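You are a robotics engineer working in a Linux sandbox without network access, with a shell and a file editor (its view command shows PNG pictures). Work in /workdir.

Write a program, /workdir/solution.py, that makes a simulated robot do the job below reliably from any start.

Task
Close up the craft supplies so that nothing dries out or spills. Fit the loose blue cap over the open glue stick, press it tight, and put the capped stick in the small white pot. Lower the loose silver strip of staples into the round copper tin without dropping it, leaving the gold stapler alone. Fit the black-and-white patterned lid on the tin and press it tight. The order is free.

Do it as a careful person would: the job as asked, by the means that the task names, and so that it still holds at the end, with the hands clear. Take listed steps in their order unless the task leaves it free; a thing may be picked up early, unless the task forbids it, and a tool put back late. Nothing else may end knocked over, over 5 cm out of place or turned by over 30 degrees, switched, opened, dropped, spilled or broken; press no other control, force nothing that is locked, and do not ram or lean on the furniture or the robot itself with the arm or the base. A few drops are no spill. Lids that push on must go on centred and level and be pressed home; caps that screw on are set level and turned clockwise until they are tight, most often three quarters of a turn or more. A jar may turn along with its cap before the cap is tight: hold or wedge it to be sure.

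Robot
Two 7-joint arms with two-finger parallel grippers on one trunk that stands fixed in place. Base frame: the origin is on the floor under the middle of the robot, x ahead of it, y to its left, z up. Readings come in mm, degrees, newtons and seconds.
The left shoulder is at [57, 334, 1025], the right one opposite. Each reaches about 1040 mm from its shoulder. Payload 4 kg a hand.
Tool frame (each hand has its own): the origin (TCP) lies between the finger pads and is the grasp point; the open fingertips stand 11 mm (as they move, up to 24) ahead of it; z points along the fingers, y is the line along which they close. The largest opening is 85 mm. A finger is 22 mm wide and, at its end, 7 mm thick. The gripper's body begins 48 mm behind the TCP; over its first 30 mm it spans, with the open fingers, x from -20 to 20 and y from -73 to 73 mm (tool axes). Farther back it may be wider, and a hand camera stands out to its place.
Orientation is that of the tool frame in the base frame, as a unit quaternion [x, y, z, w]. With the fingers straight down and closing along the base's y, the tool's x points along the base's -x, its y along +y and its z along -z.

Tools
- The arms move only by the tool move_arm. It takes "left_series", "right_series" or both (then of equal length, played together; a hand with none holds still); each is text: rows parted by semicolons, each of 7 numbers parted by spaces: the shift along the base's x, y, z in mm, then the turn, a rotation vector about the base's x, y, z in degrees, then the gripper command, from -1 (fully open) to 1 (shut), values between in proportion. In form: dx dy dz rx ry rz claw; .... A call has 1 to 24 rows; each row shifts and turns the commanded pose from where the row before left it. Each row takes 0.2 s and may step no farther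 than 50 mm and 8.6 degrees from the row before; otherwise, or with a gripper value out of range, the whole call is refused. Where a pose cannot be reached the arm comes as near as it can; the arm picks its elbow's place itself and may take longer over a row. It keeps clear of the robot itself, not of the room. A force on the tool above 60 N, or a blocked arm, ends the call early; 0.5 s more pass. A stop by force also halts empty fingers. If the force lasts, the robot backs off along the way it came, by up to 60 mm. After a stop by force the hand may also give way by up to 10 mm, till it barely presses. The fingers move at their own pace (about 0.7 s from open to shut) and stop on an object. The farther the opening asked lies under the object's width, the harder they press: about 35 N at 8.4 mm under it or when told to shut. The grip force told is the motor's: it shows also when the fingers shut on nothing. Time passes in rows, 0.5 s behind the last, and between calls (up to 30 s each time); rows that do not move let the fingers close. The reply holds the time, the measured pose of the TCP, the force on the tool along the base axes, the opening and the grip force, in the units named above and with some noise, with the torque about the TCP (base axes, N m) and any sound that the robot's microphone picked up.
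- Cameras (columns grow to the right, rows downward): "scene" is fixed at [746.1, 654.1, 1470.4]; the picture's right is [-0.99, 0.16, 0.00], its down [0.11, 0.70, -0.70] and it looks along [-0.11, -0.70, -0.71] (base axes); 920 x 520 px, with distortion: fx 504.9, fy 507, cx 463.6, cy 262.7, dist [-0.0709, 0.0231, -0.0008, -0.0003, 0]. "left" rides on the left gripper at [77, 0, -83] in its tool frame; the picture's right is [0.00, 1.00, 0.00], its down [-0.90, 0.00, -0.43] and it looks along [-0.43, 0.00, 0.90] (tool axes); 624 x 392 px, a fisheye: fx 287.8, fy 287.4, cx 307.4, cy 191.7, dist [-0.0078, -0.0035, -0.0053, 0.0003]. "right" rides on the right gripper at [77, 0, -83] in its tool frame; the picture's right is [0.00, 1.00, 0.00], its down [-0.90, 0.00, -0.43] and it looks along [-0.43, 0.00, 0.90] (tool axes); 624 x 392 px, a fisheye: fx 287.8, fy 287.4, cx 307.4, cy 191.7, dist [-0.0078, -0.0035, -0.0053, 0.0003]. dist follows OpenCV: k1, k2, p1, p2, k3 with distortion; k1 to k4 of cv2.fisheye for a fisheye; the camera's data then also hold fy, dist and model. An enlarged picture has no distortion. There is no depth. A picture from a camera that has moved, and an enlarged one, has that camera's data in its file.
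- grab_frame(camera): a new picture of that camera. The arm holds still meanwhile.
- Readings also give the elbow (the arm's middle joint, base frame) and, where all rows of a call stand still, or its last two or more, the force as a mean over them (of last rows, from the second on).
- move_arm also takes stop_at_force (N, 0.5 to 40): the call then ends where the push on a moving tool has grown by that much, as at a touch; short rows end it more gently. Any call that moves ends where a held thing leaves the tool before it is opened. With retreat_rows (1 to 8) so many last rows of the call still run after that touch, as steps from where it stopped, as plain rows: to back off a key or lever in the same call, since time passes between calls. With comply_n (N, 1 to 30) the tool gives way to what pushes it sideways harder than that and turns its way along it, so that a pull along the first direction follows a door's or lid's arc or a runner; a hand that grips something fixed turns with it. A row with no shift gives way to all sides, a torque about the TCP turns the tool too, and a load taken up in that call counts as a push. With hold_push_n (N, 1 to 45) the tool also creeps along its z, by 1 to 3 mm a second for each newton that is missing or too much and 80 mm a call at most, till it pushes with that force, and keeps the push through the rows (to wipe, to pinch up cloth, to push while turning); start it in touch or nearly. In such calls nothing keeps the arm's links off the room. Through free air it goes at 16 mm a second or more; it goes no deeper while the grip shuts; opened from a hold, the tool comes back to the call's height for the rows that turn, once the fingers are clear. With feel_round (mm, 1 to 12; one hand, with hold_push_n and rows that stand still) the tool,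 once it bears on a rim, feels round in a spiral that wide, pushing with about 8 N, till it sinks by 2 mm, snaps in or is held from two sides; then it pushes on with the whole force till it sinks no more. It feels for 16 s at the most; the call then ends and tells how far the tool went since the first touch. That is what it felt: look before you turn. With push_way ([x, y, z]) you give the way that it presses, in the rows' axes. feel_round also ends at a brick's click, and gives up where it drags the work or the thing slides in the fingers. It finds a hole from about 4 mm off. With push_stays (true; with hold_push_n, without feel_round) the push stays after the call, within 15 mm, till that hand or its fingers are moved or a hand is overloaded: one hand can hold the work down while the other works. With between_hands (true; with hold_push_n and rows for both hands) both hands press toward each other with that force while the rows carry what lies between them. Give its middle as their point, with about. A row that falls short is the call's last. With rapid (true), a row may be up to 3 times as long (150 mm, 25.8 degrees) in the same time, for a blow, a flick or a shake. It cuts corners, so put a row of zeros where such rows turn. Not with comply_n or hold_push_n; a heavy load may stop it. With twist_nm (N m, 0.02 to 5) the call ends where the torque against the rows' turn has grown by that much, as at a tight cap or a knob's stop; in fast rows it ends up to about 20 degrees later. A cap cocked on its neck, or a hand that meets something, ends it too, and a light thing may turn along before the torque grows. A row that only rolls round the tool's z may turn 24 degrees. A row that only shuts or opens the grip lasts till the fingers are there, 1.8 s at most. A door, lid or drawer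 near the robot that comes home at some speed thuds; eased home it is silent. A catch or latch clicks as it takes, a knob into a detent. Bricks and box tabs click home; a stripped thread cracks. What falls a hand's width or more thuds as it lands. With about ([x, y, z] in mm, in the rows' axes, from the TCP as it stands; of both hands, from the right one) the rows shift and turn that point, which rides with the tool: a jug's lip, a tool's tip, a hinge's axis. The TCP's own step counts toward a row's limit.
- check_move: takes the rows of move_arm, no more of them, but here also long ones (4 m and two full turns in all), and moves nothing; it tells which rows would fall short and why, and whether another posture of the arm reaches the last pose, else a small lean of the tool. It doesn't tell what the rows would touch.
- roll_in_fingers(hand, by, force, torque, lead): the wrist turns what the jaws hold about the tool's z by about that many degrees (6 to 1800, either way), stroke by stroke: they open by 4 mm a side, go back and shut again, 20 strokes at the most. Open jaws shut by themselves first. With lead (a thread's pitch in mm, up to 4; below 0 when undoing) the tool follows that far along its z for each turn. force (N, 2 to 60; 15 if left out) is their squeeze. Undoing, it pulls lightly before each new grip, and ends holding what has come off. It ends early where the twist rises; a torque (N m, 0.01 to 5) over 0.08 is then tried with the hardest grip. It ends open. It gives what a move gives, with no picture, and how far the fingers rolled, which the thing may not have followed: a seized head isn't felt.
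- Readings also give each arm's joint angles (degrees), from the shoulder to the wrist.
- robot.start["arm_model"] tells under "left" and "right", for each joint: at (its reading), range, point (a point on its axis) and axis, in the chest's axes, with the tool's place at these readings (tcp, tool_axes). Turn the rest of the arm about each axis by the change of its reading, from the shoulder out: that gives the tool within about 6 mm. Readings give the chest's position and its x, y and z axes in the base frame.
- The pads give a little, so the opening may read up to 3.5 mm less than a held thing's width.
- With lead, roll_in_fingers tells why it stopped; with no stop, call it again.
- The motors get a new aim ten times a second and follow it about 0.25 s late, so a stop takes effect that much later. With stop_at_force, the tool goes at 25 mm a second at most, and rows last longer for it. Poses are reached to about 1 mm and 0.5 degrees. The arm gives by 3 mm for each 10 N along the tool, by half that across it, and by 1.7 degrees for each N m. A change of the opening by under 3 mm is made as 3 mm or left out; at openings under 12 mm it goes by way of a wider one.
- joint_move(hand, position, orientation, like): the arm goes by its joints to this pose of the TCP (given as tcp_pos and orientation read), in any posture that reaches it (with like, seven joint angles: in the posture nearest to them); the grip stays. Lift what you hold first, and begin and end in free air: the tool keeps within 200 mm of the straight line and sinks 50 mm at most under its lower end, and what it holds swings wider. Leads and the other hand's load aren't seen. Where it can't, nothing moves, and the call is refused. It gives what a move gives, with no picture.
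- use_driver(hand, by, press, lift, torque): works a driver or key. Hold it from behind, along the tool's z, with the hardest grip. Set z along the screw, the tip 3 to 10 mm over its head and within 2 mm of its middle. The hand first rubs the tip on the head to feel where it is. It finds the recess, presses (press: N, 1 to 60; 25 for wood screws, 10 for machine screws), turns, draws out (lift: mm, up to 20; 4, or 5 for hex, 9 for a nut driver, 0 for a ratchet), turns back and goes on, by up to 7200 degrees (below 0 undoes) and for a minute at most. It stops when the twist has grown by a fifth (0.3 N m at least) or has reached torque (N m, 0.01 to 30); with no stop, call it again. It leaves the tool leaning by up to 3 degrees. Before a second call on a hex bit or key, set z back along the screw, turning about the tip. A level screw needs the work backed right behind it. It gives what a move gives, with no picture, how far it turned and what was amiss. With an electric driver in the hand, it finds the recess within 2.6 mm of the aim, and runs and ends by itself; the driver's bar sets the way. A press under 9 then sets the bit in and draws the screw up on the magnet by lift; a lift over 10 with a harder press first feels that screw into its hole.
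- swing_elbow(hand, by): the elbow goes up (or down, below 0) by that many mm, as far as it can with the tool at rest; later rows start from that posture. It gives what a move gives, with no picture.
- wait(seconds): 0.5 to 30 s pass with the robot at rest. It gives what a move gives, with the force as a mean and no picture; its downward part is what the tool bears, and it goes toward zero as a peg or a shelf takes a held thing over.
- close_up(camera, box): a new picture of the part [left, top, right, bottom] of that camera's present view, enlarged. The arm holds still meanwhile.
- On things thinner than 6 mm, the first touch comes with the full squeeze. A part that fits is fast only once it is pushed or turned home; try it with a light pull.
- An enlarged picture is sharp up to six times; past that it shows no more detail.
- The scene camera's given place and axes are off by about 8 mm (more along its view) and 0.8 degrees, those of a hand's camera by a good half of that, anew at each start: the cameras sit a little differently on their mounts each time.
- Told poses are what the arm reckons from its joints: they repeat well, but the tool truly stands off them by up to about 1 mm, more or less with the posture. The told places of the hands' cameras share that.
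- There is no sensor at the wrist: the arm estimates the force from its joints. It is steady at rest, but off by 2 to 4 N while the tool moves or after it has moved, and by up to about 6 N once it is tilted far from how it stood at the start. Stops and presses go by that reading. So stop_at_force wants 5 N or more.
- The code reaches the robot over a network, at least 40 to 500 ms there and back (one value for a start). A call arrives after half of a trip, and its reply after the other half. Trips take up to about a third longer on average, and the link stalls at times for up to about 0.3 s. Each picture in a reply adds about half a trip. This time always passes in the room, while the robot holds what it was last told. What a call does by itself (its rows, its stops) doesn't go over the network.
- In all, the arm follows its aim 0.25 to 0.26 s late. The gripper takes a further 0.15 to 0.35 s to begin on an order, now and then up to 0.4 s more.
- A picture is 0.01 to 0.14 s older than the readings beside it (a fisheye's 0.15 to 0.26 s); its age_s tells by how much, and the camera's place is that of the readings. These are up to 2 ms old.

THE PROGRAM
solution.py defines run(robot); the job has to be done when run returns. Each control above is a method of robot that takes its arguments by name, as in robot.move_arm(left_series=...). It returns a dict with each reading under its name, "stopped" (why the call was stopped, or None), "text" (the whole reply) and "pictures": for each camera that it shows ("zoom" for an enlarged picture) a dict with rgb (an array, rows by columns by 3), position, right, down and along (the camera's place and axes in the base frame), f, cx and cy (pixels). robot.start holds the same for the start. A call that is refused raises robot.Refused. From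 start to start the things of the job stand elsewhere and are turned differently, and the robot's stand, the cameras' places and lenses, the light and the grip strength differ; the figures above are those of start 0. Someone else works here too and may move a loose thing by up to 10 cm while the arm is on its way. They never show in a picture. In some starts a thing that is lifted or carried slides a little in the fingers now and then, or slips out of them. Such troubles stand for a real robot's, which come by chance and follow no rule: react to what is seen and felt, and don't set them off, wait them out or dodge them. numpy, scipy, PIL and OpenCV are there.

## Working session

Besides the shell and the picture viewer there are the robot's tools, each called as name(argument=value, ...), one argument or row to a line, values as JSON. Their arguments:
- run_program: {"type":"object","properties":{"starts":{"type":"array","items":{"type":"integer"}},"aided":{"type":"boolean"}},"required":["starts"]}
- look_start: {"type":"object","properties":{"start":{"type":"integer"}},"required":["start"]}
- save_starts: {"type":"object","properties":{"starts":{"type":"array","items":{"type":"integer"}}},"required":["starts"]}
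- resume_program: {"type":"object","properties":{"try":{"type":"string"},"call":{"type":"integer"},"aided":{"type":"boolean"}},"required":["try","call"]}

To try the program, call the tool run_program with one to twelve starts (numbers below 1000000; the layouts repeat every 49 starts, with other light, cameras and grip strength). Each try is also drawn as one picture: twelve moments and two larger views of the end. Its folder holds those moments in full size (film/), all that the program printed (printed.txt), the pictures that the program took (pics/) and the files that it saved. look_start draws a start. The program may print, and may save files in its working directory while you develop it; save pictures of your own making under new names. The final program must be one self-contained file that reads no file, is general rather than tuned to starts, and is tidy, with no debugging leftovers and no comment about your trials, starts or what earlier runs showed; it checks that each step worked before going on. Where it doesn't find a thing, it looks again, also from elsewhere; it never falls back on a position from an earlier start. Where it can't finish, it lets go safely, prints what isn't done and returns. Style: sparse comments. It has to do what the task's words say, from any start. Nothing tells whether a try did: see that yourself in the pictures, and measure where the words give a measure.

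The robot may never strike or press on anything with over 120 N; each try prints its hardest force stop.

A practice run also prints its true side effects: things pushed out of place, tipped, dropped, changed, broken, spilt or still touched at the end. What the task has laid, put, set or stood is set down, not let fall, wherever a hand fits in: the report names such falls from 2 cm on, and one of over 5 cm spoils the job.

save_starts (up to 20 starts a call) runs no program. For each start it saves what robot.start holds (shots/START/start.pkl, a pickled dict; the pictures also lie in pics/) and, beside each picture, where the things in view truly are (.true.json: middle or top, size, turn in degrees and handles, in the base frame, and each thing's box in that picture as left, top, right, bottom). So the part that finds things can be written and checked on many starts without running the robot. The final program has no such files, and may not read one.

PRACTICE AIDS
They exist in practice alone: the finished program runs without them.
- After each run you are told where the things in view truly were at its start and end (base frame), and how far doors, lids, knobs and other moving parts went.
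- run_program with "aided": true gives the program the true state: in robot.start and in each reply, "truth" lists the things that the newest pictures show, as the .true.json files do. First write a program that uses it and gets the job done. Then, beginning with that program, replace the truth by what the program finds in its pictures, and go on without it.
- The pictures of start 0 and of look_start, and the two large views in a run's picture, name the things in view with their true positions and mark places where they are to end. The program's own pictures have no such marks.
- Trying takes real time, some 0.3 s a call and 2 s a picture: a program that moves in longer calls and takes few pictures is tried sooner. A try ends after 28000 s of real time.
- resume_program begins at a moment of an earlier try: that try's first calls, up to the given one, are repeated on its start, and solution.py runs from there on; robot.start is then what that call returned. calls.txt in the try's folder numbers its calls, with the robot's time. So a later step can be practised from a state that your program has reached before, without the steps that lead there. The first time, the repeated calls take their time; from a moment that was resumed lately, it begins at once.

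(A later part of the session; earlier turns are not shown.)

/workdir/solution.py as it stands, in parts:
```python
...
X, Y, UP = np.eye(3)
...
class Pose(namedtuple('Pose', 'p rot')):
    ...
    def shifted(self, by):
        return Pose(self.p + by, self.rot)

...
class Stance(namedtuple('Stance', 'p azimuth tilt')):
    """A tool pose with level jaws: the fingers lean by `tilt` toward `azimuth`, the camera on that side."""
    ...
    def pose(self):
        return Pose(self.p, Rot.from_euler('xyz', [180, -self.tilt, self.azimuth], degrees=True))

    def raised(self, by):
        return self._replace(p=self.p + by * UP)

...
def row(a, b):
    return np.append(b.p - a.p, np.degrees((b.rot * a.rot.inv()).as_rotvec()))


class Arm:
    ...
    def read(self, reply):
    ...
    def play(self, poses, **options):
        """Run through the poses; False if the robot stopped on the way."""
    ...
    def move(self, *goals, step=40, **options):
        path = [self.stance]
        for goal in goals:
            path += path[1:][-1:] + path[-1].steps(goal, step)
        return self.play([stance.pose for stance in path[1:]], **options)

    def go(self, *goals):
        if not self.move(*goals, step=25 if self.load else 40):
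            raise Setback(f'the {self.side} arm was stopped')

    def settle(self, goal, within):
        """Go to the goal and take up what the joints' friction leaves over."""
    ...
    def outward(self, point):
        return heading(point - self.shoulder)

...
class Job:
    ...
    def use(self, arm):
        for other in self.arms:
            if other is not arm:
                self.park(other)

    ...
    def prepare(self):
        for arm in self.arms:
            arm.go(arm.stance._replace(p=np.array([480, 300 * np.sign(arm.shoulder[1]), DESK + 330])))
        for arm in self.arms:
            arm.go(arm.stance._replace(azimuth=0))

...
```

```bash
cd /workdir && cat src/b_arm.py src/z_dbg.py build.py
```

```text
# ---------------------------------------------------------------- arms

WRIST, REACH = 309, 718
GAZE, PALM = 9.5, 40
EASY_POSTURE = [0, 10, 0, 100, 0, 50, 0]


class Setback(Exception):
    """A step went wrong, and what is known about the desk may be out of date."""


class Stance(namedtuple('Stance', 'p azimuth tilt')):
    """A tool pose with level jaws: the fingers lean by `tilt` toward `azimuth`, the camera on that side."""

    @property
    def pose(self):
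        return Pose(self.p, Rot.from_euler('xyz', [180, -self.tilt, self.azimuth], degrees=True))

    def raised(self, by):
        return self._replace(p=self.p + by * UP)

    def steps(self, goal, length):
        swing = np.hypot(goal.azimuth - self.azimuth, goal.tilt - self.tilt)
        n = int(max(np.linalg.norm(goal.p - self.p) / length, swing / 7.5)) + 1
        return [Stance(*(a + (b - a) * k / n for a, b in zip(self, goal))) for k in range(1, n + 1)]


def bringing(local, point, azimuth, tilt):
    """The stance that brings a point given in the tool frame to a point of the room."""
    return Stance(point - Stance(0 * UP, azimuth, tilt).pose.apply(local), azimuth, tilt)


def fingertip(gap):
    swing = gap / 114.3 - 0.103
    return 11 + 57.15 * (np.sqrt(1 - swing ** 2) - 0.767)


def block(x, y, z, step):
    axes = [np.linspace(lo, hi, int((hi - lo) / step) + 2) for lo, hi in (x, y, z)]
    return np.stack(np.meshgrid(*axes), -1).reshape(-1, 3)


def hand_points(*gaps):
    parts = [block((-20, 20), (0, 42), (-104, -48), 20), block((-38, 38), (0, 38), (-250, -104), 30),
             block((-54, -32), (0, 25), (-120, -84), 20), block((63, 98), (0, 14), (-115, -85), 20),
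             block((31, 75), (0, 50), (-166, -144), 25), block((-19, 19), (40, 73), (-92, -68), 20)]
    for gap in gaps:
        g, tip = gap / 2, fingertip(gap)
        parts += [block((-11, 11), (g, g + 7), (tip - 6, tip), 7),
                  block((-11, 11), (g, g + 13), (tip - 38, tip - 6), 8),
                  block((-17, 17), (g, g + 31), (tip - 52, tip - 42), 14)]
    half = np.concatenate(parts)
    return np.concatenate([half, half * [1, -1, 1]])


def row(a, b):
    return np.append(b.p - a.p, np.degrees((b.rot * a.rot.inv()).as_rotvec()))


class Arm:
    def __init__(self, robot, side):
        start, model = robot.start, robot.start['arm_model'][side]
        self.robot, self.side = robot, side
        self.claw, self.load, self.snapped = -1.0, None, False
        self.read(start)
        self.aim = self.pose
        # The hands start facing the robot; they must turn round the way that unwinds the wrist.
        self.azimuth = 180 * np.sign(model['axis'][6][2] * model['at'][6])
        self.shoulder = np.array(start['chest position']) + model['point'][0] * (X + Y)
        picture = start['pictures'][side]
        self.eye, self.mount = self.pose.inv() * camera_pose(picture), Pose(0 * UP, Rot.identity())
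        self.f, self.centre = picture['f'], np.array([picture['cx'], picture['cy']])
        self.size = np.array(picture['rgb'].shape[1::-1])

    def read(self, reply):
        side = self.side
        self.pose = Pose(np.array(reply[f'{side}_tcp_pos']), Rot.from_quat(reply[f'{side}_orientation']))
        self.push, self.gap = reply[f'{side}_ft_force'][2], reply[f'{side}_finger_gap']
        self.joints, self.stopped = np.array(reply[f'{side}_joint angles']), reply['stopped']
        self.snapped |= bool(re.search('heard.*(snap|click)', reply['text']))
        if self.load and self.gap < self.load.width - 5:
            name, self.load = self.load.name, None
            self.aim = self.pose
            raise Setback(f'the {name} slipped out')

    @property
    def stance(self):
        x, y, z = self.aim.rot.as_matrix().T
        azimuth = self.azimuth + (heading(y) + 270 - self.azimuth) % 360 - 180
        return Stance(self.aim.p, azimuth, np.degrees(np.arctan2(x[2], -z[2])))

    def series(self, poses):
        rows = [np.append(row(a, b), self.claw) for a, b in zip([self.aim] + poses, poses)]
        return {f'{self.side}_series': ';'.join(' '.join(f'{v:.3f}' for v in r) for r in rows)}

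    def play(self, poses, **options):
        """Run through the poses; False if the robot stopped on the way."""
        for i in range(0, len(poses), 24):
            part = poses[i:i + 24]
            reply = self.robot.move_arm(**self.series(part), **options)
            self.aim = part[-1]
            self.read(reply)
            if self.stopped:
                self.aim = self.pose
            self.azimuth = self.stance.azimuth
            if self.stopped:
                return False
        return True

    def move(self, *goals, step=40, **options):
        path = [self.stance]
        for goal in goals:
            path += path[1:][-1:] + path[-1].steps(goal, step)
        return self.play([stance.pose for stance in path[1:]], **options)

    def go(self, *goals):
        if not self.move(*goals, step=25 if self.load else 40):
            raise Setback(f'the {self.side} arm was stopped')

    def settle(self, goal, within):
        """Go to the goal and take up what the joints' friction leaves over."""
        self.move(goal, step=10)
        for _ in range(4):
            error = row(self.pose, goal.pose)
            askew = np.linalg.norm(error[3:]) > 0.7
            if np.linalg.norm(error[:3] * [1, 1, 0.6]) < within and not askew:
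                return
            self.aim = Pose(goal.p - 0.75 * error[:3], self.pose.rot if askew else self.aim.rot)
            self.move(goal, step=10)

    def lower(self, goal, force=7):
        """Go gently to the goal or to the first touch; gives the height left over."""
        self.move(goal, step=5, stop_at_force=force)
        return self.pose.p[2] - goal.p[2]

    def press(self, limit, floor):
        """Push straight down, undoing the arm's sideways give, until it snaps, resists or sinks to `floor`."""
        line, rest, idle = self.pose, self.stance, self.push
        self.snapped = False
        while not self.snapped and self.push - idle < limit and self.pose.p[2] > floor:
            error = 0.8 * row(self.pose, line)
            shift = np.clip(error[:3], -3, 3) * (X + Y) - 2.5 * UP
            if line.p[2] - self.aim.p[2] > 80 or not self.play([Pose(self.aim.p + shift, turn(error[3:], 1) * self.aim.rot)]):
                break
            log('  press', row(line, self.pose), self.push - idle, self.gap, self.snapped)  #dbg
        sunk = line.p[2] - self.pose.p[2]
        self.move(rest.raised(-sunk), step=10)
        return self.snapped

    def unwind(self):
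        """Return to an easy posture if the arm's rolling joints have wandered toward their ends."""
        if np.abs(self.joints[::2]).max() > 100:
            log('unwind', self.side, self.joints)  #dbg
            try:
                self.read(self.robot.joint_move(hand=self.side, position=self.aim.p.tolist(),
                                                orientation=self.aim.rot.as_quat().tolist(), like=EASY_POSTURE))
            except self.robot.Refused:
                return
            self.aim = self.pose
            log('  ->', self.joints)  #dbg

    def jaws(self, gap):
        self.claw = float(np.clip(1 - 2 * gap / 85, -1, 1))
        self.play([self.aim])

    def picture(self, low, high):
        self.read(self.robot.wait(seconds=0.5))
        box = np.clip([low, high], 0, self.size).astype(int).ravel().tolist()
        return View(self.robot.close_up(camera=self.side, box=box)['pictures']['zoom'], self.mount)

    def look(self, point, span):
        v = (self.pose * self.eye * self.mount).inv().apply(point)
        middle = self.centre + self.f * np.arctan2(np.hypot(*v[:2]), v[2]) * unit(v[:2])
        half = max(52, self.f * np.arctan(span / np.linalg.norm(v)))
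        middle = np.clip(middle, 30, self.size - 30)
        return self.picture(middle - half, middle + half)

    def look_wide(self):
        return self.picture(self.centre - [160, 190], self.centre + [160, 130])

    def viewpoint(self, point, azimuth, tilt, distance, angle=GAZE):
        """The stance that has the point in view at this distance and angle from the fingers' line."""
        return bringing(self.eye.p + turn(Y, -angle).apply(distance * UP), point, azimuth, tilt)

    def outward(self, point):
        return heading(point - self.shoulder)

    def stretch(self, stance):
        return np.linalg.norm(stance.pose.apply(-WRIST * UP) - self.shoulder)

    def reaches(self, *goals):
        path = [self.stance]
        for goal in goals:
            path += path[-1].steps(goal, 400)[::-8][::-1]
        reply = self.robot.check_move(**self.series([stance.pose for stance in path[1:]]))
        return 'fall short' not in reply['text']


# dev helpers
import time as _time
np.set_printoptions(precision=2, suppress=True, linewidth=220)
AIDED, TRUTH, _S = False, {}, {'n': 0, 'clock': 0, 'calls': 0}
_NAMES = {'lid': 'patterned tin lid', 'tin': 'round copper tin', 'cap': 'glue cap', 'stick': 'glue stick',
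          'capped': 'glue cap', 'closed': 'patterned tin lid', 'pot': 'small white pot', 'staples': 'staple strip'}


def _fmt(a):
    if isinstance(a, Stance):
        return '<%s az%.0f t%.0f>' % (a.p.round(), a.azimuth, a.tilt)
    if isinstance(a, (float, np.floating)):
        return '%.2f' % a
    return str(a).replace('array', '')


def log(*a):
    with open('log.txt', 'a') as f:
        print('%d %.0fs' % (_S['calls'], _S['clock']), *[_fmt(x) for x in a if x is not None], file=f)


def off(name, p):
    t = TRUTH.get(_NAMES[name]) or (TRUTH.get('white cup') if name == 'pot' else None)
    if t:
        c = t.get('centre', t.get('top'))
        return 'err%s tilt%s z%s' % ((p[:2] - c[:2]).round(1), t.get('tilt'), t.get('foot_top_z'))


def draw(view, shape, found, tag):
    im = np.clip(np.exp(view.log) - 15, 0, 255).astype(np.uint8)[..., ::-1].copy()
    for uv in view.project(view.edges(shape, found.pose)[0]):
        cv2.circle(im, tuple(np.clip(uv, -999, 999).round().astype(int).tolist()), 1, (0, 0, 255), -1)
    name = 'v%03d_%s.jpg' % (_S['calls'], tag)
    cv2.imwrite(name, im)


class spy:
    def __init__(self, robot):
        global AIDED
        self._robot, self.start, self.Refused = robot, robot.start, robot.Refused
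        AIDED = 'truth' in robot.start

    def __getattr__(self, name):
        def call(**kw):
            _S['calls'] += 1
            r = getattr(self._robot, name)(**kw)
            _S['clock'] = r.get('clock', _S['clock'])
            with open('trace.txt', 'a') as f:
                for h in HANDS:
                    if h + '_series' in kw and name == 'move_arm' or name == 'wait' and r[h + '_tcp_pos'][0] > 470:
                        rows = np.array([x.split() for x in kw[h + '_series'].split(';')], float) if name != 'wait' else np.zeros((0, 7))
                        q = Rot.from_quat(r[h + '_orientation']).as_euler('xyz', degrees=True)
                        print(_S['calls'], h[0], len(rows), rows.sum(0)[:6], r[h + '_tcp_pos'], (q + [180, 0, 0] + 180) % 360 - 180, r[h + '_ft_force'], r[h + '_finger_gap'], r[h + '_gripper_force'], np.round(r[h + '_joint angles']).astype(int), file=f)
            if name == 'close_up':
                for t in r.get('truth') or []:
                    TRUTH[t['name']] = t
            if r.get('stopped') and 'as much as was asked' not in r['stopped']:
                log('   STOP', r['stopped'][:200])
            if name == 'check_move' and 'fall short' in r['text']:
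                log('   SHORT', r['text'][:200])
            for l in r['text'].split('\n'):
                if l.startswith('heard'):
                    log('   ' + l)
            return r
        return call
import sys,re
s=''.join(open(f'src/{n}.py').read() for n in ('a_vision','b_arm','c_job'))
if 'final' in sys.argv:
    s=''.join(l for l in s.splitlines(True) if not l.rstrip().endswith('#dbg'))
else:
    s+=open('src/z_dbg.py').read()
open('solution.py','w').write(s)
compile(s,'solution.py','exec'); print(len(s.splitlines()),'lines')
```

```bash
cd /workdir && cat src/c_job.py
```

```text
# ---------------------------------------------------------------- the job

Grip = namedtuple('Grip', 'width height spare squeeze tilt')
Load = namedtuple('Load', 'name width local')
Plan = namedtuple('Plan', 'cost arm stance width')

GRIPS = {'cap': Grip(26.5, 10, 22, 9, 22), 'capped': Grip(26.5, 73, 22, 9, 22),
         'lid': Grip(68, 1, 12, 9, 8), 'staples': Grip(12.6, 1, 16, 6, 18)}
SEATS = {'cap': ('stick', 66), 'capped': ('pot', 4), 'staples': ('tin', 4), 'lid': ('tin', 12)}
COVERS = {'cap': 'capped', 'lid': 'closed'}
TILTS = range(-25, 56, 5)


def grasp(point, azimuth, tilt, width):
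    """The stance whose pads, shut to this width, have their lowest part at the point."""
    inset = np.sign(tilt) * np.clip(1.6 / np.tan(np.radians(max(abs(tilt), 1))), 2, 11)
    corner = np.array([-11 * np.sign(tilt), 0, fingertip(width)])
    return bringing(corner, point - turn(UP, azimuth).apply(inset * X), azimuth, tilt)


def upright(local, point, azimuth):
    """The stance that stands a held thing on the point."""
    up = local.rot.apply(UP)
    return bringing(local.p, point, azimuth, np.degrees(np.arctan2(up[0], -up[2])))


def clearance(points, posts):
    x, y, radius, top, hollow = posts.T
    aside = np.hypot(points[:, :1] - x, points[:, 1:2] - y) - radius
    aside = np.maximum(aside, np.where(hollow, -aside - 1, 0))
    return np.hypot(np.maximum(aside, 0), np.maximum(points[:, 2:] - top, 0)).min(initial=999)


class Job:
    def __init__(self, robot):
        self.robot = robot
        self.arms = [Arm(robot, side) for side in HANDS]
        self.where, self.views, self.failed, self.calibrated = {}, [], [], []
        self.loose = ['lid', 'tin', 'cap', 'stick', 'pot', 'staples']

    # ---- getting about

    def posts(self, without=(), hollow=None):
        rows = [[*pose.apply([x, y, 0])[:2], r, pose.p[2] + SHAPES[name].height, name == hollow]
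                for name, pose in self.where.items() if name not in without for x, y, r in SHAPES[name].posts]
        return np.array(rows, float).reshape(-1, 5)

    def outline(self, arm):
        points = hand_points(max(arm.gap, 0))
        if arm.load:
            points = np.concatenate([points, arm.load.local.apply(SHAPES[arm.load.name].body)])
        return points

    def room(self, stance, points, posts):
        points = stance.pose.apply(points)
        return min(clearance(points, posts), points[:, 2].min() - DESK)

    def travel(self, arm, goal):
        """Up, across at the lowest height that clears everything, and down."""
        start, points, posts = arm.stance, self.outline(arm), self.posts()
        lowest = DESK + (150 if not arm.load and apart(start.p, goal.p) > 150 else 0)
        for height in max(lowest, min(start.p[2], goal.p[2])) + np.arange(0, 220, 10):
            a, b = (s.raised(max(0, height - s.p[2])) for s in (start, goal))
            if all(self.room(s, points, posts) > 18 for s in [a] + a.steps(b, 20)):
                break
        arm.go(*[s for s, end in ((a, start), (b, goal)) if s.p[2] > end.p[2]], goal)

    def park(self, arm):
        home = Stance(np.array([450, 420 * np.sign(arm.shoulder[1]), DESK + 300]), 0, 20)
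        if np.linalg.norm(arm.aim.p - home.p) > 20:
            self.travel(arm, home)
            arm.jaws(85)
            arm.unwind()

    def use(self, arm):
        for other in self.arms:
            if other is not arm:
                self.park(other)

    # ---- finding things

    def survey(self):
        """Look over the whole desk; where a thing is missed, look again from other places."""
        for x, shift in ((595, 0), (540, 130), (640, -130)):
            self.views = []
            for arm, ys in zip(self.arms, ((490, 230), (-290, -30))):
                self.use(arm)
                for y in ys:
                    self.travel(arm, Stance(np.array([x, y + shift, DESK + 320]), 0, 30))
                    self.views.append(arm.look_wide())
            missing = [name for name in self.loose if not self.place_from(self.views, name)]
            if not missing:
                return
        raise Setback(f'cannot find: {", ".join(missing)}')

    def place_from(self, views, name, near=None):
        places = [s for s in spot(SHAPES[name], views)
                  if s.score > 0.3 and (near is None or apart(s.pose.p, near) < 140)]
        log('spot', name, [(round(float(s.score), 2), s.pose.p[:2].round()) for s in places[:2]], off(name, places[0].pose.p) if places else None)  #dbg
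        if places:
            self.where[name] = standing(places[0].pose.p, 0, heading(places[0].pose.rot.apply(X)))
        return bool(places)

    def review(self, arm, name):
        """Look at a thing and its neighbours from well above, and follow any that were moved."""
        point = self.where[name].p
        tilt = np.clip((apart(point, arm.shoulder) - 450) / 12, 15, 45)
        self.approach(arm, name, arm.outward(point), tilt, 370, GAZE + 8)
        view = arm.look_wide()
        for other in self.loose:
            shape, pose = SHAPES[other], self.where[other]
            if view.holds(pose.apply(shape.body)).all():
                found = view.fit(shape, pose, [(X, 12), (Y, 12)], shape.turns)
                log('review', other, round(found.score, 2), off(other, found.pose.p)) if found.score < 0.7 else 0  #dbg
                if found.score > 0.5:
                    self.where[other] = found.pose
                elif not self.place_from([view], other, pose.p) and other == name:
                    raise Setback(f'the {name} is not where it was')

    def approach(self, arm, name, azimuth, tilt, nearest=160, angle=GAZE, above=20):
        """Bring the hand's camera as near to the thing as is safe."""
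        top = self.where[name].p + SHAPES[name].height * UP
        points, posts = self.outline(arm), self.posts()
        for distance in range(nearest, 400, 10):
            stance = arm.viewpoint(top, azimuth, tilt, distance, angle)
            if self.room(stance, points, posts) > 20 and self.room(stance, points, posts[:0]) > above:
                break
        self.travel(arm, stance)

    def sight(self, arm, name, play, rise):
        shape, pose = SHAPES[name], self.where[name]
        view = arm.look(pose.p + 0.8 * shape.height * UP, shape.radius + play + 8)
        ray = unit(pose.p + shape.height * UP - view.camera.p)
        found = view.fit(shape, pose, [(X, play), (Y, play), (ray, rise)], shape.turns)
        log('see', name, arm.side, round(found.score, 2), found.pose.p, off(name, found.pose.p), draw(view, shape, found, name))  #dbg
        if found.score < 0.45:
            raise Setback(f'the {name} is not where it was')
        return view, found.pose

    def see(self, arm, name, play=10):
        """Measure where the thing stands, using its known height; gives how far off it was."""
        view, pose = self.sight(arm, name, play, 3 * (name != 'staples'))
        before, ray = self.where[name], pose.p + SHAPES[name].height * UP - view.camera.p
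        self.where[name] = pose.shifted(ray * (before.p[2] - pose.p[2]) / ray[2])
        return apart(before.p, self.where[name].p)

    def calibrate(self, arm):
        """Find how the camera sits on the hand, from views of one thing from several sides."""
        name = min(COVERS, key=lambda n: apart(self.where[n].p, arm.shoulder))
        height, outward = SHAPES[name].height, arm.outward(self.where[name].p)
        self.use(arm)
        told, local = [], []
        for swing, tilt, distance, angle in ((0, 25, 300, GAZE), (45, 30, 200, GAZE), (40, 30, 200, PALM),
                                             (0, 45, 200, PALM), (-45, 30, 200, GAZE), (-40, 30, 200, PALM)):
            top = self.where[name].p + height * UP
            if arm.stretch(arm.viewpoint(top, outward + swing, tilt, distance + 40, angle)) > REACH:
                swing, tilt = swing / 2, tilt + 12
            self.approach(arm, name, outward + swing, tilt, distance, angle, 100)
            view, pose = self.sight(arm, name, 14, 10)
            told.append(view.told)
            local.append(view.camera.inv().apply(pose.p + height * UP))

        def misfit(v):
            mount = Pose(v[:3], turn(v[3:6], 1))
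            errors = [(t * mount).apply(q) - [v[6], v[7], DESK + height] for t, q in zip(told, local)]
            return np.append(np.divide(errors, [0.2, 0.2, 0.5]), v[:6] / [3, 3, 3, 0.3, 0.3, 0.3])

        best = least_squares(misfit, [0] * 6 + list(self.where[name].p[:2]))
        log('calib', arm.side, best.x, np.abs(best.fun[:-6]).reshape(-1, 3).max(0) * [.2, .2, .5])  #dbg
        if np.abs(best.fun[:-6]).max() > 4:
            raise Setback(f'the views of the {name} disagree')
        arm.mount = Pose(best.x[:3], turn(best.x[3:6], 1))
        self.calibrated.append(arm)

    # ---- choosing how to take and put

    def effort(self, arm, stance, points, posts, best_tilt):
        stretch = max(arm.stretch(stance), arm.stretch(stance.raised(80)))
        swing = abs(stance.azimuth - arm.outward(stance.p))
        if stretch > REACH or swing > 105 or abs(stance.tilt) > 58:
            return np.inf
        room = clearance(stance.pose.apply(points), posts)
        if room < 3:
            return np.inf
        repeats = sum(side == arm.side and apart(s.p, stance.p) < 40
                      and np.hypot(s.azimuth - stance.azimuth, 2 * (s.tilt - stance.tilt)) < 22
                      for side, s in self.failed)
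        return (max(0, stretch - 680) / 12 + (swing / 45) ** 2 + ((stance.tilt - best_tilt) / 15) ** 2
                + (max(0, 18 - room) / 5) ** 2 + 6 * repeats)

    def ways_to_put(self, arm, load, point, onto):
        points = hand_points(load.width, min(85, load.width + 10))
        posts = self.posts([load.name] + [onto] * (load.name in COVERS), onto)
        stances = [upright(load.local, point, arm.outward(point) + swing) for swing in range(-90, 91, 15)]
        plans = [Plan(self.effort(arm, s, points, posts, GRIPS[load.name].tilt), arm, s, load.width) for s in stances]
        return sorted((p for p in plans if p.cost < np.inf), key=lambda p: p.cost)

    def ways_to_take(self, arm, name, widths):
        pose, grip, posts = self.where[name], GRIPS[name], self.posts([name])
        for width in widths:
            azimuths = arm.outward(pose.p) + np.arange(-90, 91, 15)
            if name == 'staples':
                along = heading(pose.rot.apply(X)) + 90 * (width != grip.width)
                azimuths = along % 180 - np.array([0, 180])
            points = hand_points(width, min(85, width + grip.spare))
            for tilt, azimuth in itertools.product(TILTS, azimuths):
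                stance = grasp(pose.p + grip.height * UP, azimuth, tilt, width)
                cost = self.effort(arm, stance, points, posts, grip.tilt)
                if cost < np.inf:
                    yield Plan(cost, arm, stance, width)

    def choose(self, arms, name, point, onto):
        """The easiest grasp from which the same hand can also put the thing on the point."""
        widths = [GRIPS[name].width] + [50] * (name == 'staples' and onto is None)
        plans = []
        for arm in arms:
            onward = {}
            for plan in self.ways_to_take(arm, name, widths):
                key = plan.stance.tilt, plan.width
                if key not in onward:
                    load = Load(name, plan.width, plan.stance.pose.inv() * self.where[name])
                    onward[key] = self.ways_to_put(arm, load, point, onto)[:1]
                plans += [(plan.cost + put.cost + 4 * (plan.width == 50), plan, put) for put in onward[key]]
        for cost, plan, put in sorted(plans, key=lambda p: p[0])[:12]:
            log('plan', name, plan.arm.side, cost, plan.stance, plan.width, put.stance)  #dbg
            if plan.arm.reaches(plan.stance.raised(80), plan.stance, plan.stance.raised(80),
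                                put.stance.raised(80), put.stance):
                return plan
        return None

    def seat(self, name):
        onto, lift = SEATS[name]
        return self.where[onto].p + lift * UP, onto

    def free_spot(self, near):
        """The nearest bare place on the desk, among the things and well clear of each."""
        xs, ys = np.array([pose.p[:2] for pose in self.where.values()]).T
        spots = block((xs.min() + 10, max(xs.max(), xs.min() + 120)), (-300, 300), (DESK, DESK), 20)
        disc, posts = np.concatenate([circle(r, 0, 16)[0] for r in (10, 25, 40)]), self.posts()
        for point in sorted(spots, key=lambda p: apart(p, near)):
            bare = [view.plain(point + disc).mean() for view in self.views if view.holds(point + disc).all()]
            if clearance(point[None], posts) > 65 and max(bare, default=0) > 0.9:
                return point
        raise Setback('there is no free place on the desk')

    # ---- handling

    def take(self, name, point, onto):
        """Pick the thing up; gives the arm, or None where no hand can bring it to the point."""
        plan = self.choose(self.arms, name, point, onto)
        if not plan:
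            return None
        arm, grip = plan.arm, GRIPS[name]
        self.use(arm)
        if onto and apart(point, self.where[name].p) > 130:
            self.review(arm, onto)
        self.review(arm, name)
        self.failed.append((arm.side, plan.stance))
        self.approach(arm, name, plan.stance.azimuth, plan.stance.tilt)
        self.see(arm, name)
        self.failed.pop()
        plan = self.choose([arm], name, point, onto)
        if not plan:
            raise Setback(f'the {name} is out of reach')
        self.failed.append((arm.side, plan.stance))
        self.travel(arm, plan.stance.raised(SHAPES[name].height - grip.height + 20))
        before = self.where[name].p
        self.see(arm, name, 5)
        stance = plan.stance._replace(p=plan.stance.p + self.where[name].p - before)
        arm.jaws(plan.width + grip.spare)
        arm.settle(stance.raised(SHAPES[name].height - grip.height + 8), 1)
        if arm.lower(stance) > 2:
            raise Setback(f'something is in the way beside the {name}')
        arm.settle(stance, 0.7)
        arm.jaws(plan.width - grip.squeeze)
        log('grasp', name, arm.gap, arm.pose.p - stance.p)  #dbg
        if abs(arm.gap - plan.width + 1) > 3:
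            raise Setback(f'the fingers missed the {name}')
        self.failed.pop()
        arm.load = Load(name, plan.width, arm.pose.inv() * self.where.pop(name))
        arm.move(stance.raised(20), step=8)
        return arm

    def check_load(self, arm):
        """Measure how the held thing now sits between the fingers."""
        name, shape = arm.load.name, SHAPES[arm.load.name]
        view = arm.look((arm.pose * arm.load.local).apply(0.8 * shape.height * UP), shape.radius + 16)
        pose, jaws = arm.pose * arm.load.local, arm.pose.rot.apply(Y)
        ray = unit(pose.apply(shape.height * UP) - view.camera.p)
        found = view.fit(shape, pose, [(jaws, 2), (unit(np.cross(jaws, ray)), 9), (ray, 8 * (name != 'staples'))])
        f2 = name == 'lid' and view.fit(shape, found.pose, [(jaws, 0.5), (unit(np.cross(jaws, ray)), 1), (ray, 1)], [(jaws, 8), (np.cross(jaws, UP), 8)]); log('   pitch', round(f2.score, 2), arm.pose.rot.inv().apply(row(found.pose, f2.pose)[3:])) if name == 'lid' else 0  #dbg
        log('held', name, round(found.score, 2), row(pose, found.pose), off(name, found.pose.p), draw(view, shape, found, 'held'))  #dbg
        if found.score > 0.35:
            arm.load = arm.load._replace(local=arm.pose.inv() * found.pose)

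    def best_put(self, arm, point, onto):
        for plan in self.ways_to_put(arm, arm.load, point, onto)[:6]:
            if arm.reaches(plan.stance.raised(80), plan.stance):
                return plan.stance
        raise Setback(f'the {arm.load.name} cannot be put there')

    def find_seat(self, arm):
        """Look past the load at the thing that takes it; if that has moved, look around for it."""
        name = arm.load.name
        onto = SEATS[name][0]
        for swing in (0, 40, -40, None):
            stance = self.best_put(arm, *self.seat(name))
            self.approach(arm, onto, stance.azimuth, stance.tilt, 130)
            try:
                return self.see(arm, onto)
            except Setback:
                if swing is None:
                    raise
            self.approach(arm, onto, arm.outward(self.where[onto].p) + swing, stance.tilt, 300, GAZE + 3)
            self.place_from([arm.look_wide()], onto, self.where[onto].p)

    def line_up(self, arm):
        """Hold the load true above its seat; gives the stance that has it home."""
        name = arm.load.name
        onto, lift = SEATS[name]
        above = SHAPES[onto].height - lift
        self.find_seat(arm)
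        stance = self.best_put(arm, *self.seat(name))
        self.travel(arm, stance.raised(above + 14))
        self.check_load(arm)
        stance = upright(arm.load.local, self.seat(name)[0], stance.azimuth)
        arm.settle(stance.raised(above + 3), 0.4 if name in COVERS else 1)
        log('lined', name, row(stance.raised(above + 3).pose, arm.pose))  #dbg
        return stance

    def let_go(self, arm):
        load, arm.load = arm.load, None
        pose = arm.pose * load.local
        self.where[load.name] = Pose(pose.p, turn(UP, heading(pose.rot.apply(X))))
        arm.jaws(load.width + 10)
        arm.move(arm.stance.raised(SHAPES[load.name].height - GRIPS[load.name].height + 25), step=12)
        arm.jaws(85)

    def set_down(self, arm, stance):
        """Lower the load until it bears, and let go if that is at the right height."""
        left = arm.lower(stance.raised(-12), 6) - 12
        log('down', arm.load.name, left, arm.stopped is not None)  #dbg
        if abs(left) > 4:
            raise Setback(f'the {arm.load.name} did not come to rest where it should')
        self.let_go(arm)

    def set_aside(self, arm, point):
        ways = self.ways_to_put(arm, arm.load, point, None)
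        if not ways:
            raise Setback(f'the {arm.load.name} cannot be put down')
        if arm.load.name == 'staples':
            ways.sort(key=lambda w: w.cost + 12 * (w.stance.pose * arm.load.local).rot.apply(X)[1] ** 2)
        self.travel(arm, ways[0].stance.raised(15))
        name = arm.load.name
        self.set_down(arm, ways[0].stance)
        self.where[name] = self.where[name].shifted((DESK - self.where[name].p[2]) * UP)

    def fetch(self, name):
        arm = self.take(name, *self.seat(name))
        if not arm:
            point = self.free_spot(np.array([600, 0.2 * self.seat(name)[0][1]]))
            arm = self.take(name, point, None)
            if arm:
                self.set_aside(arm, point)
                arm = self.take(name, *self.seat(name))
        if not arm:
            raise Setback(f'the {name} is out of reach')
        return arm

    def cover(self, name):
        """Set the cap or the lid loosely on its thing."""
        arm = self.fetch(name)
        home = self.line_up(arm)
        left = arm.lower(home.raised(-10)) - 10
        log('lowered', name, left, arm.push, arm.stopped is not None, row(home.pose, arm.pose))  #dbg
        if not -4 < left < 6:
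            raise Setback(f'the {name} did not go on')
        self.let_go(arm)
        onto, both = SEATS[name][0], COVERS[name]
        del self.where[name]
        self.where[both] = self.where.pop(onto)
        self.loose = [n for n in self.loose if n not in (name, onto)] + [both]

    def tighten(self, name):
        """Press the middle of the cap or lid with shut fingers until it snaps."""
        top, points, posts = self.where[name].p + SHAPES[name].height * UP, hand_points(0), self.posts([name])
        plans = []
        for arm, tilt, swing in itertools.product(self.arms, range(5, 56, 5), range(-60, 61, 20)):
            stance = bringing([-11, 0, fingertip(0)], top, arm.outward(top) + swing, tilt)
            moved = np.linalg.norm(arm.aim.p - stance.p) / 150
            plans.append(Plan(self.effort(arm, stance, points, posts, 18) + moved, arm, stance, 0))
        cost, arm, stance, _ = min(plans, key=lambda p: p.cost)
        if cost == np.inf:
            raise Setback(f'the {name} is out of reach')
        self.use(arm)
        self.failed.append((arm.side, stance))
        self.approach(arm, name, stance.azimuth, stance.tilt)
        self.see(arm, name)
        stance = stance._replace(p=stance.p + (self.where[name].p - top) * (X + Y))
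        arm.jaws(0)
        self.travel(arm, stance.raised(20))
        arm.settle(stance.raised(8), 0.8)
        left = arm.lower(stance.raised(-10), 5) - 10
        log('touch', name, left, arm.push, stance)  #dbg
        tight = left > -4 and arm.press(52, stance.p[2] - 5)
        log('pressed', name, tight, arm.pose.p - stance.p)  #dbg
        arm.move(stance.raised(25), step=12)
        arm.jaws(85)
        if not tight:
            raise Setback(f'the {name} did not snap shut')
        self.failed.pop()

    def stow(self, name):
        """Set the thing down inside its container, and see that it is there."""
        arm = self.fetch(name)
        self.set_down(arm, self.line_up(arm))
        self.approach(arm, name, *arm.stance[1:])
        self.see(arm, name, 15)
        self.loose.remove(name)
        if name == 'staples':
            del self.where[name]

    def prepare(self):
        for arm in self.arms:
            arm.go(arm.stance._replace(p=np.array([480, 300 * np.sign(arm.shoulder[1]), DESK + 330])))
        for arm in self.arms:
            arm.go(arm.stance._replace(azimuth=0))

    def calibrate_hands(self):
        for arm in self.arms[::-1]:
            if arm not in self.calibrated:
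                self.calibrate(arm)

    def regroup(self):
        for arm in self.arms:
            if arm.load:
                arm.move(arm.stance.raised(25), step=10)
                self.set_aside(arm, self.free_spot(arm.pose.p))
            elif arm.pose.p[2] < DESK + 150:
                arm.jaws(min(85, arm.gap + 10))
                arm.move(arm.stance.raised(DESK + 150 - arm.pose.p[2]), step=20)
                arm.jaws(85)
        self.survey()

    def attempt(self, step, *names):
        for tries in range(3):
            log('=====', step.__name__, *names)  #dbg
            try:
                if tries:
                    self.regroup()
                step(*names)
                return True
            except Setback as trouble:
                print(trouble)
                log('!!!!!', trouble)  #dbg
        return False


def run(robot):
    robot = spy(robot)  #dbg
    job = Job(robot)
    job.prepare()
    job.attempt(job.survey) and job.attempt(job.calibrate_hands)
    job.attempt(job.cover, 'cap') and job.attempt(job.tighten, 'capped') and job.attempt(job.stow, 'capped')
    job.attempt(job.stow, 'staples') and job.attempt(job.cover, 'lid') and job.attempt(job.tighten, 'closed')
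    for arm in job.arms:
        job.park(arm)
```

```bash
cd /workdir && ls runs runs/014_start9 | head -120; cat t3.py; cat mont.py
```

```text
runs:
004_start1
005_start1
006_start1
007_start1
008_start0
008_start14
008_start29
008_start3
008_start48
008_start7
009_start3
010_start0
011_start0
012_start0
012_start3
013_start3
014_start3
014_start5
014_start9

runs/014_start9:
calls.txt
film
film.png
log.txt
pics
printed.txt
solution.py
trace.txt
v025_cap.jpg
v028_cap.jpg
v031_cap.jpg
v034_cap.jpg
v037_cap.jpg
v040_cap.jpg
v062_cap.jpg
v065_cap.jpg
v068_cap.jpg
v071_cap.jpg
v074_cap.jpg
v077_cap.jpg
v099_cap.jpg
v102_cap.jpg
v105_cap.jpg
v108_cap.jpg
v111_cap.jpg
v114_cap.jpg
v124_cap.jpg
v128_cap.jpg
v140_stick.jpg
v144_held.jpg
v154_capped.jpg
v176_capped.jpg
v180_capped.jpg
v191_pot.jpg
v195_held.jpg
v203_capped.jpg
import sys,pickle,time,glob; sys.path.insert(0,'src')
from a_vision import *
from vis0 import NAMES
np.set_printoptions(precision=1,suppress=True,linewidth=200)
I=Pose(np.zeros(3),Rot.identity())
for s in (0,3,7,14,29,48):
    d=pickle.load(open(f'runs/008_start{s}/data.pkl','rb'))
    sv=[e for e in d if e['tag']=='survey']; T={}
    for e in sv:
        for t in e['truth']: T[t['name']]=t.get('centre',t.get('top'))
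    T.setdefault('small white pot',T.get('white cup'))
    vs=[View(e['pic'],I) for e in sv]; t0=time.time(); out=[]
    for n in NAMES:
        c=spot(SHAPES[n],vs)
        good=sorted([round(float(x.score),2) for x in c if apart(x.pose.p,T[NAMES[n]])<15],reverse=True)
        bad=max([(round(float(x.score),2),tuple(x.pose.p[:2].astype(int).tolist())) for x in c if apart(x.pose.p,T[NAMES[n]])>=15]+[(0,)])
        out.append(f'{n} {good[:3]} bad {bad}')
    print(s,'%.1fs'%(time.time()-t0),' | '.join(out))
import sys, cv2, numpy as np
def mont(files, out, cols=2, scale=1.0, labels=None):
    ims=[]
    for i,f in enumerate(files):
        im=cv2.imread(f) if isinstance(f,str) else f
        if scale!=1: im=cv2.resize(im,None,fx=scale,fy=scale,interpolation=cv2.INTER_AREA if scale<1 else cv2.INTER_CUBIC)
        im=im.copy()
        lab = labels[i] if labels else (f[-28:] if isinstance(f,str) else str(i))
        cv2.putText(im,lab,(5,15),0,0.45,(0,255,255),1)
        ims.append(im)
    h=max(i.shape[0] for i in ims); w=max(i.shape[1] for i in ims)
    rows=(len(ims)+cols-1)//cols
    M=np.zeros((rows*h,cols*w,3),np.uint8)
    for i,im in enumerate(ims):
        M[(i//cols)*h:(i//cols)*h+im.shape[0],(i%cols)*w:(i%cols)*w+im.shape[1]]=im
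    cv2.imwrite(out,M)
if __name__=='__main__':
    mont(sys.argv[4:],sys.argv[1],int(sys.argv[2]),float(sys.argv[3]))
```

View /workdir/start0/pics/000_scene.png

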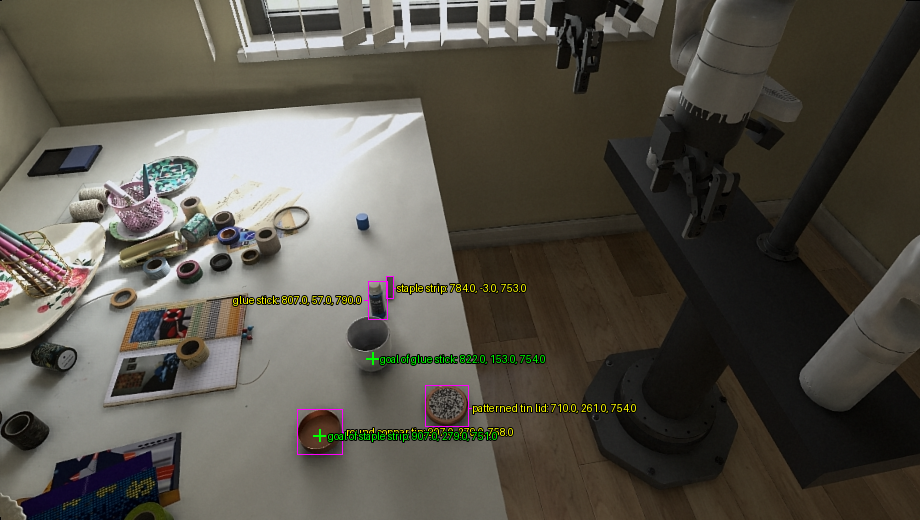

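```bash
cd /workdir && grep -n "lined\|lowered\|down \|touch\|pressed\|calib\|!!!" runs/014_start*/log.txt | cut -c1-170
```

```text
runs/014_start3/log.txt:8:22 39s ===== calibrate_hands
runs/014_start3/log.txt:15:40 70s calib right [   3.32   -0.44    1.74   -0.18    0.08    0.54  728.77 -140.24] [0.54 0.37 0.59]
runs/014_start3/log.txt:22:60 101s calib left [  1.44  -2.85   0.88  -0.3    0.16   0.09 691.01 188.39] [0.21 0.1  0.77]
runs/014_start3/log.txt:32:97 149s lined cap [ 0.6   0.34 -0.9  -0.02  0.05 -0.07]
runs/014_start3/log.txt:33:98 151s lowered cap 0.90 1.20 True [ 1.2   0.44  0.9   0.09 -0.19  0.07]
runs/014_start3/log.txt:36:109 166s touch capped 1.57 2.30 <[ 659. -252.  869.] az7 t20>
runs/014_start3/log.txt:45:117 174s pressed capped True [0.16 0.84 0.17]
runs/014_start3/log.txt:54:152 218s lined capped [-0.27  0.63 -0.33  0.02  0.01 -0.12]
runs/014_start3/log.txt:55:153 223s down capped 1.17 True
runs/014_start3/log.txt:65:191 274s lined staples [-0.32  0.58  0.12 -0.14 -0.2  -0.12]
runs/014_start3/log.txt:66:192 276s down staples -0.08 True
runs/014_start3/log.txt:77:230 319s lined lid [ 0.24 -0.16  0.12 -0.07  0.09 -0.1 ]
runs/014_start3/log.txt:78:231 320s lowered lid 2.52 1.40 True [ 1.74  0.24  2.52  0.24 -0.15  0.06]
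runs/014_start3/log.txt:81:243 336s touch closed -0.23 4.10 <[794. 283. 797.] az-4 t20>
runs/014_start3/log.txt:90:251 345s pressed closed True [-0.23 -0.04 -1.63]
runs/014_start5/log.txt:8:21 36s ===== calibrate_hands
runs/014_start5/log.txt:15:39 68s calib right [   1.43   -1.17    0.89   -0.1    -0.17   -0.02  779.1  -240.63] [0.32 0.33 0.66]
runs/014_start5/log.txt:22:59 96s calib left [ -1.33  -2.94  -2.02   0.07  -0.16   0.28 746.56  87.59] [0.16 0.17 0.49]
runs/014_start5/log.txt:33:95 139s lined cap [ 0.16 -0.22 -0.24  0.12  0.23 -0.1 ]
runs/014_start5/log.txt:34:96 141s lowered cap 1.06 -0.40 True [ 0.26  0.48  1.06  0.12  0.23 -0.1 ]
runs/014_start5/log.txt:37:106 154s touch capped 1.77 0.30 <[655.  14. 869.] az30 t20>
runs/014_start5/log.txt:46:114 161s pressed capped True [-0.03 -0.95  0.67]
runs/014_start5/log.txt:67:155 201s lined capped [ 0.09 -0.32 -0.12  0.31  0.01 -0.24]
runs/014_start5/log.txt:68:156 205s down capped 1.28 True
runs/014_start5/log.txt:79:182 237s down staples -0.20 True
runs/014_start5/log.txt:82:197 258s !!!!! the staples is out of reach
runs/014_start5/log.txt:101:229 301s !!!!! the staples is out of reach
runs/014_start5/log.txt:123:263 348s !!!!! the staples is out of reach
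runs/014_start9/log.txt:8:22 36s ===== calibrate_hands
runs/014_start9/log.txt:15:40 66s calib right [  -1.4     0.      3.56   -0.48    0.01   -0.23  778.47 -238.39] [0.88 0.38 1.11]
runs/014_start9/log.txt:16:40 66s !!!!! the views of the cap disagree
runs/014_start9/log.txt:17:40 66s ===== calibrate_hands
runs/014_start9/log.txt:30:77 121s calib right [  -0.63   -0.2     3.65   -0.41   -0.21   -0.13  779.   -238.59] [1.05 0.55 1.09]
runs/014_start9/log.txt:31:77 121s !!!!! the views of the cap disagree
runs/014_start9/log.txt:32:77 121s ===== calibrate_hands
runs/014_start9/log.txt:45:114 176s calib right [  -2.6    -1.72    3.45   -0.83   -0.     -0.27  778.27 -237.92] [1.31 0.34 1.45]
runs/014_start9/log.txt:46:114 176s !!!!! the views of the cap disagree
runs/014_start9/log.txt:58:147 212s lined cap [ 0.24  0.26  0.27  0.02  0.07 -0.07]
runs/014_start9/log.txt:59:148 214s lowered cap 3.47 1.70 True [ 0.24  0.26  3.47  0.01  0.18 -0.06]
runs/014_start9/log.txt:62:158 226s touch capped 0.17 0.70 <[ 644. -208.  869.] az12 t20>
runs/014_start9/log.txt:69:164 231s pressed capped True [ 0.56  0.3  -1.03]
runs/014_start9/log.txt:78:196 262s lined capped [-0.05  0.37 -0.82 -0.16  0.05  0.11]
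runs/014_start9/log.txt:79:197 266s down capped 3.78 True
runs/014_start9/log.txt:82:203 273s !!!!! the staples is out of reach
runs/014_start9/log.txt:90:223 306s !!!!! the staples is out of reach
runs/014_start9/log.txt:96:239 334s !!!!! the staples is out of reach
```

```bash
cd /workdir && L=$(grep "lowered lid" runs/014_start3/log.txt | cut -d' ' -f1); awk -v L=$L '$1>=L-10 && $1<=L+2' runs/014_start3/trace.txt | cut -c1-220; echo; for s in 3 5 9; do L=$(grep "lowered cap" runs/014_start$s/log.txt | cut -d' ' -f1); awk -v L=$L '$1>=L-7 && $1<=L' runs/014_start$s/trace.txt | cut -c1-200; echo; done
```

```text
221 l 5 [33.01 96.5  24.79  0.01  0.08  8.87] [724.0, 285.0, 814.7] [ -0.34 -14.73  -3.66] [0.7, -0.9, 0.0] 69.6 31.8 [-17  59 -44  72  50  52 -31]
222 l 0 [0. 0. 0. 0. 0. 0.] [724.1, 285.0, 815.0] [ -0.2  -14.73  -3.79] [1.1, 0.3, 0.0] 69.6 31.7 [-17  59 -44  72  50  52 -31]
225 l 5 [ 67.06  -2.89 -15.18   0.     0.     0.05] [791.3, 282.8, 799.8] [  0.03 -14.83  -3.82] [0.1, 0.6, 3.4] 69.6 31.0 [-12  68 -45  52  49  59 -23]
226 l 0 [0. 0. 0. 0. 0. 0.] [791.2, 282.7, 800.3] [ -0.08 -14.84  -3.8 ] [-0.1, 0.5, 3.3] 69.6 31.6 [-12  68 -45  52  49  59 -23]
228 l 2 [ -0.07   0.84 -11.32   0.     0.     0.  ] [790.9, 282.6, 788.3] [ -0.08 -14.84  -3.8 ] [1.2, -1.2, 4.0] 69.6 31.8 [-12  69 -45  53  50  58 -23]
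229 l 1 [0.2  0.35 0.14 0.   0.   0.  ] [790.7, 283.6, 788.9] [ -0.08 -14.84  -3.8 ] [1.6, -1.0, 2.9] 69.6 31.5 [-12  69 -45  53  50  58 -23]
230 l 1 [ 0.34 -0.4  -0.31  0.    0.    0.  ] [791.4, 282.9, 788.6] [ -0.08 -14.84  -3.8 ] [2.2, -1.7, 1.2] 69.6 31.3 [-12  69 -45  53  50  58 -23]
231 l 4 [  0.   0. -17.   0.   0.   0.] [792.9, 283.3, 784.0] [  0.26 -15.05  -3.73] [1.6, 1.6, 1.4] 69.6 32.2 [-12  69 -44  53  50  57 -24]
232 l 1 [0. 0. 0. 0. 0. 0.] [791.7, 283.0, 784.7] [  0.13 -14.72  -3.72] [0.7, 1.3, 1.0] 78.4 0.0 [-12  69 -44  53  49  58 -23]
233 l 3 [ 0.    0.   33.   -0.25  0.02  0.  ] [791.3, 282.3, 817.4] [ -0.45 -14.73  -3.64] [2.0, 0.2, 0.8] 78.4 0.0 [-12  67 -45  52  48  61 -22]

91 r 0 [0. 0. 0. 0. 0. 0.] [653.8, -252.5, 882.0] [ -0.02 -20.07   7.34] [-0.5, 0.6, 1.0] 26.6 29.0 [ 35  42  46  94 -48  43  38]
93 r 2 [  0.07   0.   -11.7    0.     0.     0.  ] [653.7, -253.3, 870.1] [ -0.02 -20.07   7.34] [-1.8, 1.3, 0.7] 26.6 29.5 [ 34  43  45  94 -50  41  39]
94 r 1 [-0.45 -0.03  0.15  0.    0.    0.  ] [653.8, -252.9, 870.9] [ -0.02 -20.07   7.34] [-1.8, 1.2, 0.8] 26.6 29.4 [ 35  43  45  94 -50  41  39]
95 r 1 [-0.52 -0.33 -0.45  0.    0.    0.  ] [652.7, -253.6, 869.6] [ -0.02 -20.07   7.34] [0.7, 1.7, 1.0] 26.6 29.2 [ 34  42  45  95 -50  41  40]
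96 r 1 [0.3  0.2  0.52 0.   0.   0.  ] [652.9, -253.4, 871.0] [ -0.02 -20.07   7.34] [-0.6, 0.8, 0.9] 26.6 29.5 [ 35  42  45  95 -50  41  39]
97 r 1 [ 0.15  0.05 -0.53  0.    0.    0.  ] [653.7, -253.0, 869.4] [ -0.02 -20.07   7.34] [0.4, 1.8, 1.4] 26.6 29.1 [ 34  43  45  94 -50  41  39]
98 r 6 [  0.   0. -28.   0.   0.   0.] [654.3, -252.9, 853.2] [  0.06 -20.33   7.45] [-0.5, 1.5, 1.2] 26.6 29.4 [ 34  44  44  96 -52  39  42]

89 r 0 [0. 0. 0. 0. 0. 0.] [650.5, 11.9, 881.6] [  0.23 -19.72  29.84] [-0.2, 2.5, -0.2] 26.5 20.0 [ 37  46  14  73 -15  43  10]
91 r 2 [  0.38  -0.03 -11.56   0.     0.     0.  ] [650.4, 11.9, 869.9] [  0.23 -19.72  29.84] [0.0, 2.7, -0.5] 26.5 20.3 [ 37  46  14  74 -16  42  10]
92 r 1 [ 0.03 -0.58  0.11  0.    0.    0.  ] [650.8, 10.8, 869.6] [  0.23 -19.72  29.84] [0.2, 2.9, -0.4] 26.5 20.2 [ 37  46  14  74 -16  42  11]
93 r 1 [-0.27  0.24  0.33  0.    0.    0.  ] [650.8, 10.9, 869.8] [  0.23 -19.72  29.84] [-0.1, 2.9, -0.5] 26.5 20.0 [ 37  46  14  74 -16  42  11]
94 r 1 [-0.27  0.17  0.18  0.    0.    0.  ] [650.1, 11.9, 870.9] [  0.23 -19.72  29.84] [0.0, 2.9, -0.9] 26.5 19.8 [ 37  46  14  74 -15  42  10]
95 r 1 [ 0.25 -0.58 -0.64  0.    0.    0.  ] [650.6, 10.9, 869.8] [  0.23 -19.72  29.84] [-0.2, 2.6, -1.2] 26.5 20.0 [ 37  46  14  74 -16  42  11]
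96 r 6 [  0.   0. -28.   0.   0.   0.] [650.7, 11.6, 853.1] [  0.23 -19.72  29.84] [1.3, 2.4, -0.4] 26.5 20.5 [ 37  48  13  74 -16  40  11]

142 r 8 [67.25  9.63 26.09  0.    0.   -0.35] [638.9, -209.1, 882.0] [  0.15 -19.92  11.74] [3.1, 3.7, -0.4] 26.4 40.6 [ -16   45  -48   93 -128  -44  140]
143 r 0 [0. 0. 0. 0. 0. 0.] [638.7, -208.9, 881.8] [  0.03 -19.91  11.76] [3.0, 3.7, -0.4] 26.4 39.9 [ -16   45  -48   93 -128  -44  140]
145 r 2 [ -0.93  -0.2  -13.87   0.     0.     0.  ] [637.9, -209.1, 868.0] [  0.03 -19.91  11.76] [2.5, 2.7, 0.2] 26.4 40.0 [ -15   45  -46   94 -128  -41  139]
146 r 1 [-0.63  0.18 -0.28  0.    0.    0.  ] [637.2, -208.5, 867.9] [  0.03 -19.91  11.76] [1.9, 2.7, 0.2] 26.4 40.3 [ -15   45  -46   94 -128  -41  139]
147 r 1 [-0.1  -0.27 -0.21  0.    0.    0.  ] [637.3, -208.6, 867.9] [  0.03 -19.91  11.76] [1.9, 2.7, 0.2] 26.4 40.7 [ -15   45  -46   94 -128  -41  139]
148 r 6 [  0.   0. -28.   0.   0.   0.] [637.3, -208.6, 853.1] [  0.04 -19.8   11.76] [1.5, 0.3, 1.7] 26.4 40.3 [ -15   46  -44   95 -126  -39  137]
```

```bash
cd /workdir && cat > tmp/e1.py <<'EOF'

def run(robot):
    job = Job(robot)
    job.prepare()
    rng = np.random.default_rng(1)
    res = {k: [] for k in 'ABCDE'}
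    for arm in job.arms:
        job.use(arm)
        for k in range(7):
            p = np.array([rng.uniform(600, 800), np.sign(arm.shoulder[1]) * rng.uniform(-50, 350), 900])
            goal = Stance(p, arm.outward(p) + rng.uniform(-25, 25), rng.uniform(15, 30))
            for how in 'ABCDE':
                arm.go(goal._replace(p=p + [-50, 20, 30]))
                arm.go(goal.raised(16))
                if how == 'A':
                    arm.settle(goal.raised(4), 0.4)
                    arm.move(goal, step=5, stop_at_force=7)
                elif how == 'B':
                    for h in (12, 8, 4, 0):
                        error = row(arm.pose, arm.ideal if h < 12 else goal.raised(16).pose)
                        arm.ideal = goal.raised(h).pose
                        gain = 0.8 if h > 4 else 0.5
                        arm.play([Pose(arm.aim.p + gain * error[:3] * (X + Y) - 4 * UP, arm.aim.rot)], stop_at_force=7)
                elif how == 'C':
                    bias = 0 * UP
                    for n in range(3):
                        if n:
                            arm.move(goal._replace(p=p + bias).raised(16), goal._replace(p=p + bias).raised(4), step=10)
                        else:
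                            arm.move(goal.raised(4), step=10)
                        e = (goal.p - arm.pose.p) * (X + Y)
                        if np.linalg.norm(e) < 0.4:
                            break
                        if n < 2: bias = bias + e
                    arm.move(goal._replace(p=p + bias), step=5, stop_at_force=7)
                elif how == 'D':
                    arm.move(goal.raised(4), step=5)
                    arm.move(goal, step=5, stop_at_force=7)
                else:
                    arm.move(goal.raised(6), step=5)
                    e = (goal.p - arm.pose.p) * (X + Y)
                    arm.move(goal._replace(p=p + e), step=5, stop_at_force=7)
                e1 = row(goal.pose, arm.pose)
                arm.play([arm.aim.shifted(-4 * UP)], stop_at_force=7)
                res[how].append(np.append(e1, row(goal.pose, arm.pose)[:2]))
    for k, v in res.items():
        v = np.array(v)
        print(k, np.sort(np.hypot(v[:, 0], v[:, 1])).round(1), np.sort(np.hypot(v[:, 6], v[:, 7])).round(1), v[:, 2].mean().round(1), np.abs(v[:, 3:6]).max(0).round(1))
EOF
cat > mk.py <<'EOF'
import sys
s=''.join(open(f'src/{n}.py').read() for n in ('a_vision','b_arm','c_job','z_dbg'))
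open('solution.py','w').write(s+open(sys.argv[1]).read())
EOF
python3 mk.py tmp/e1.py
```

```text
(no output)
```

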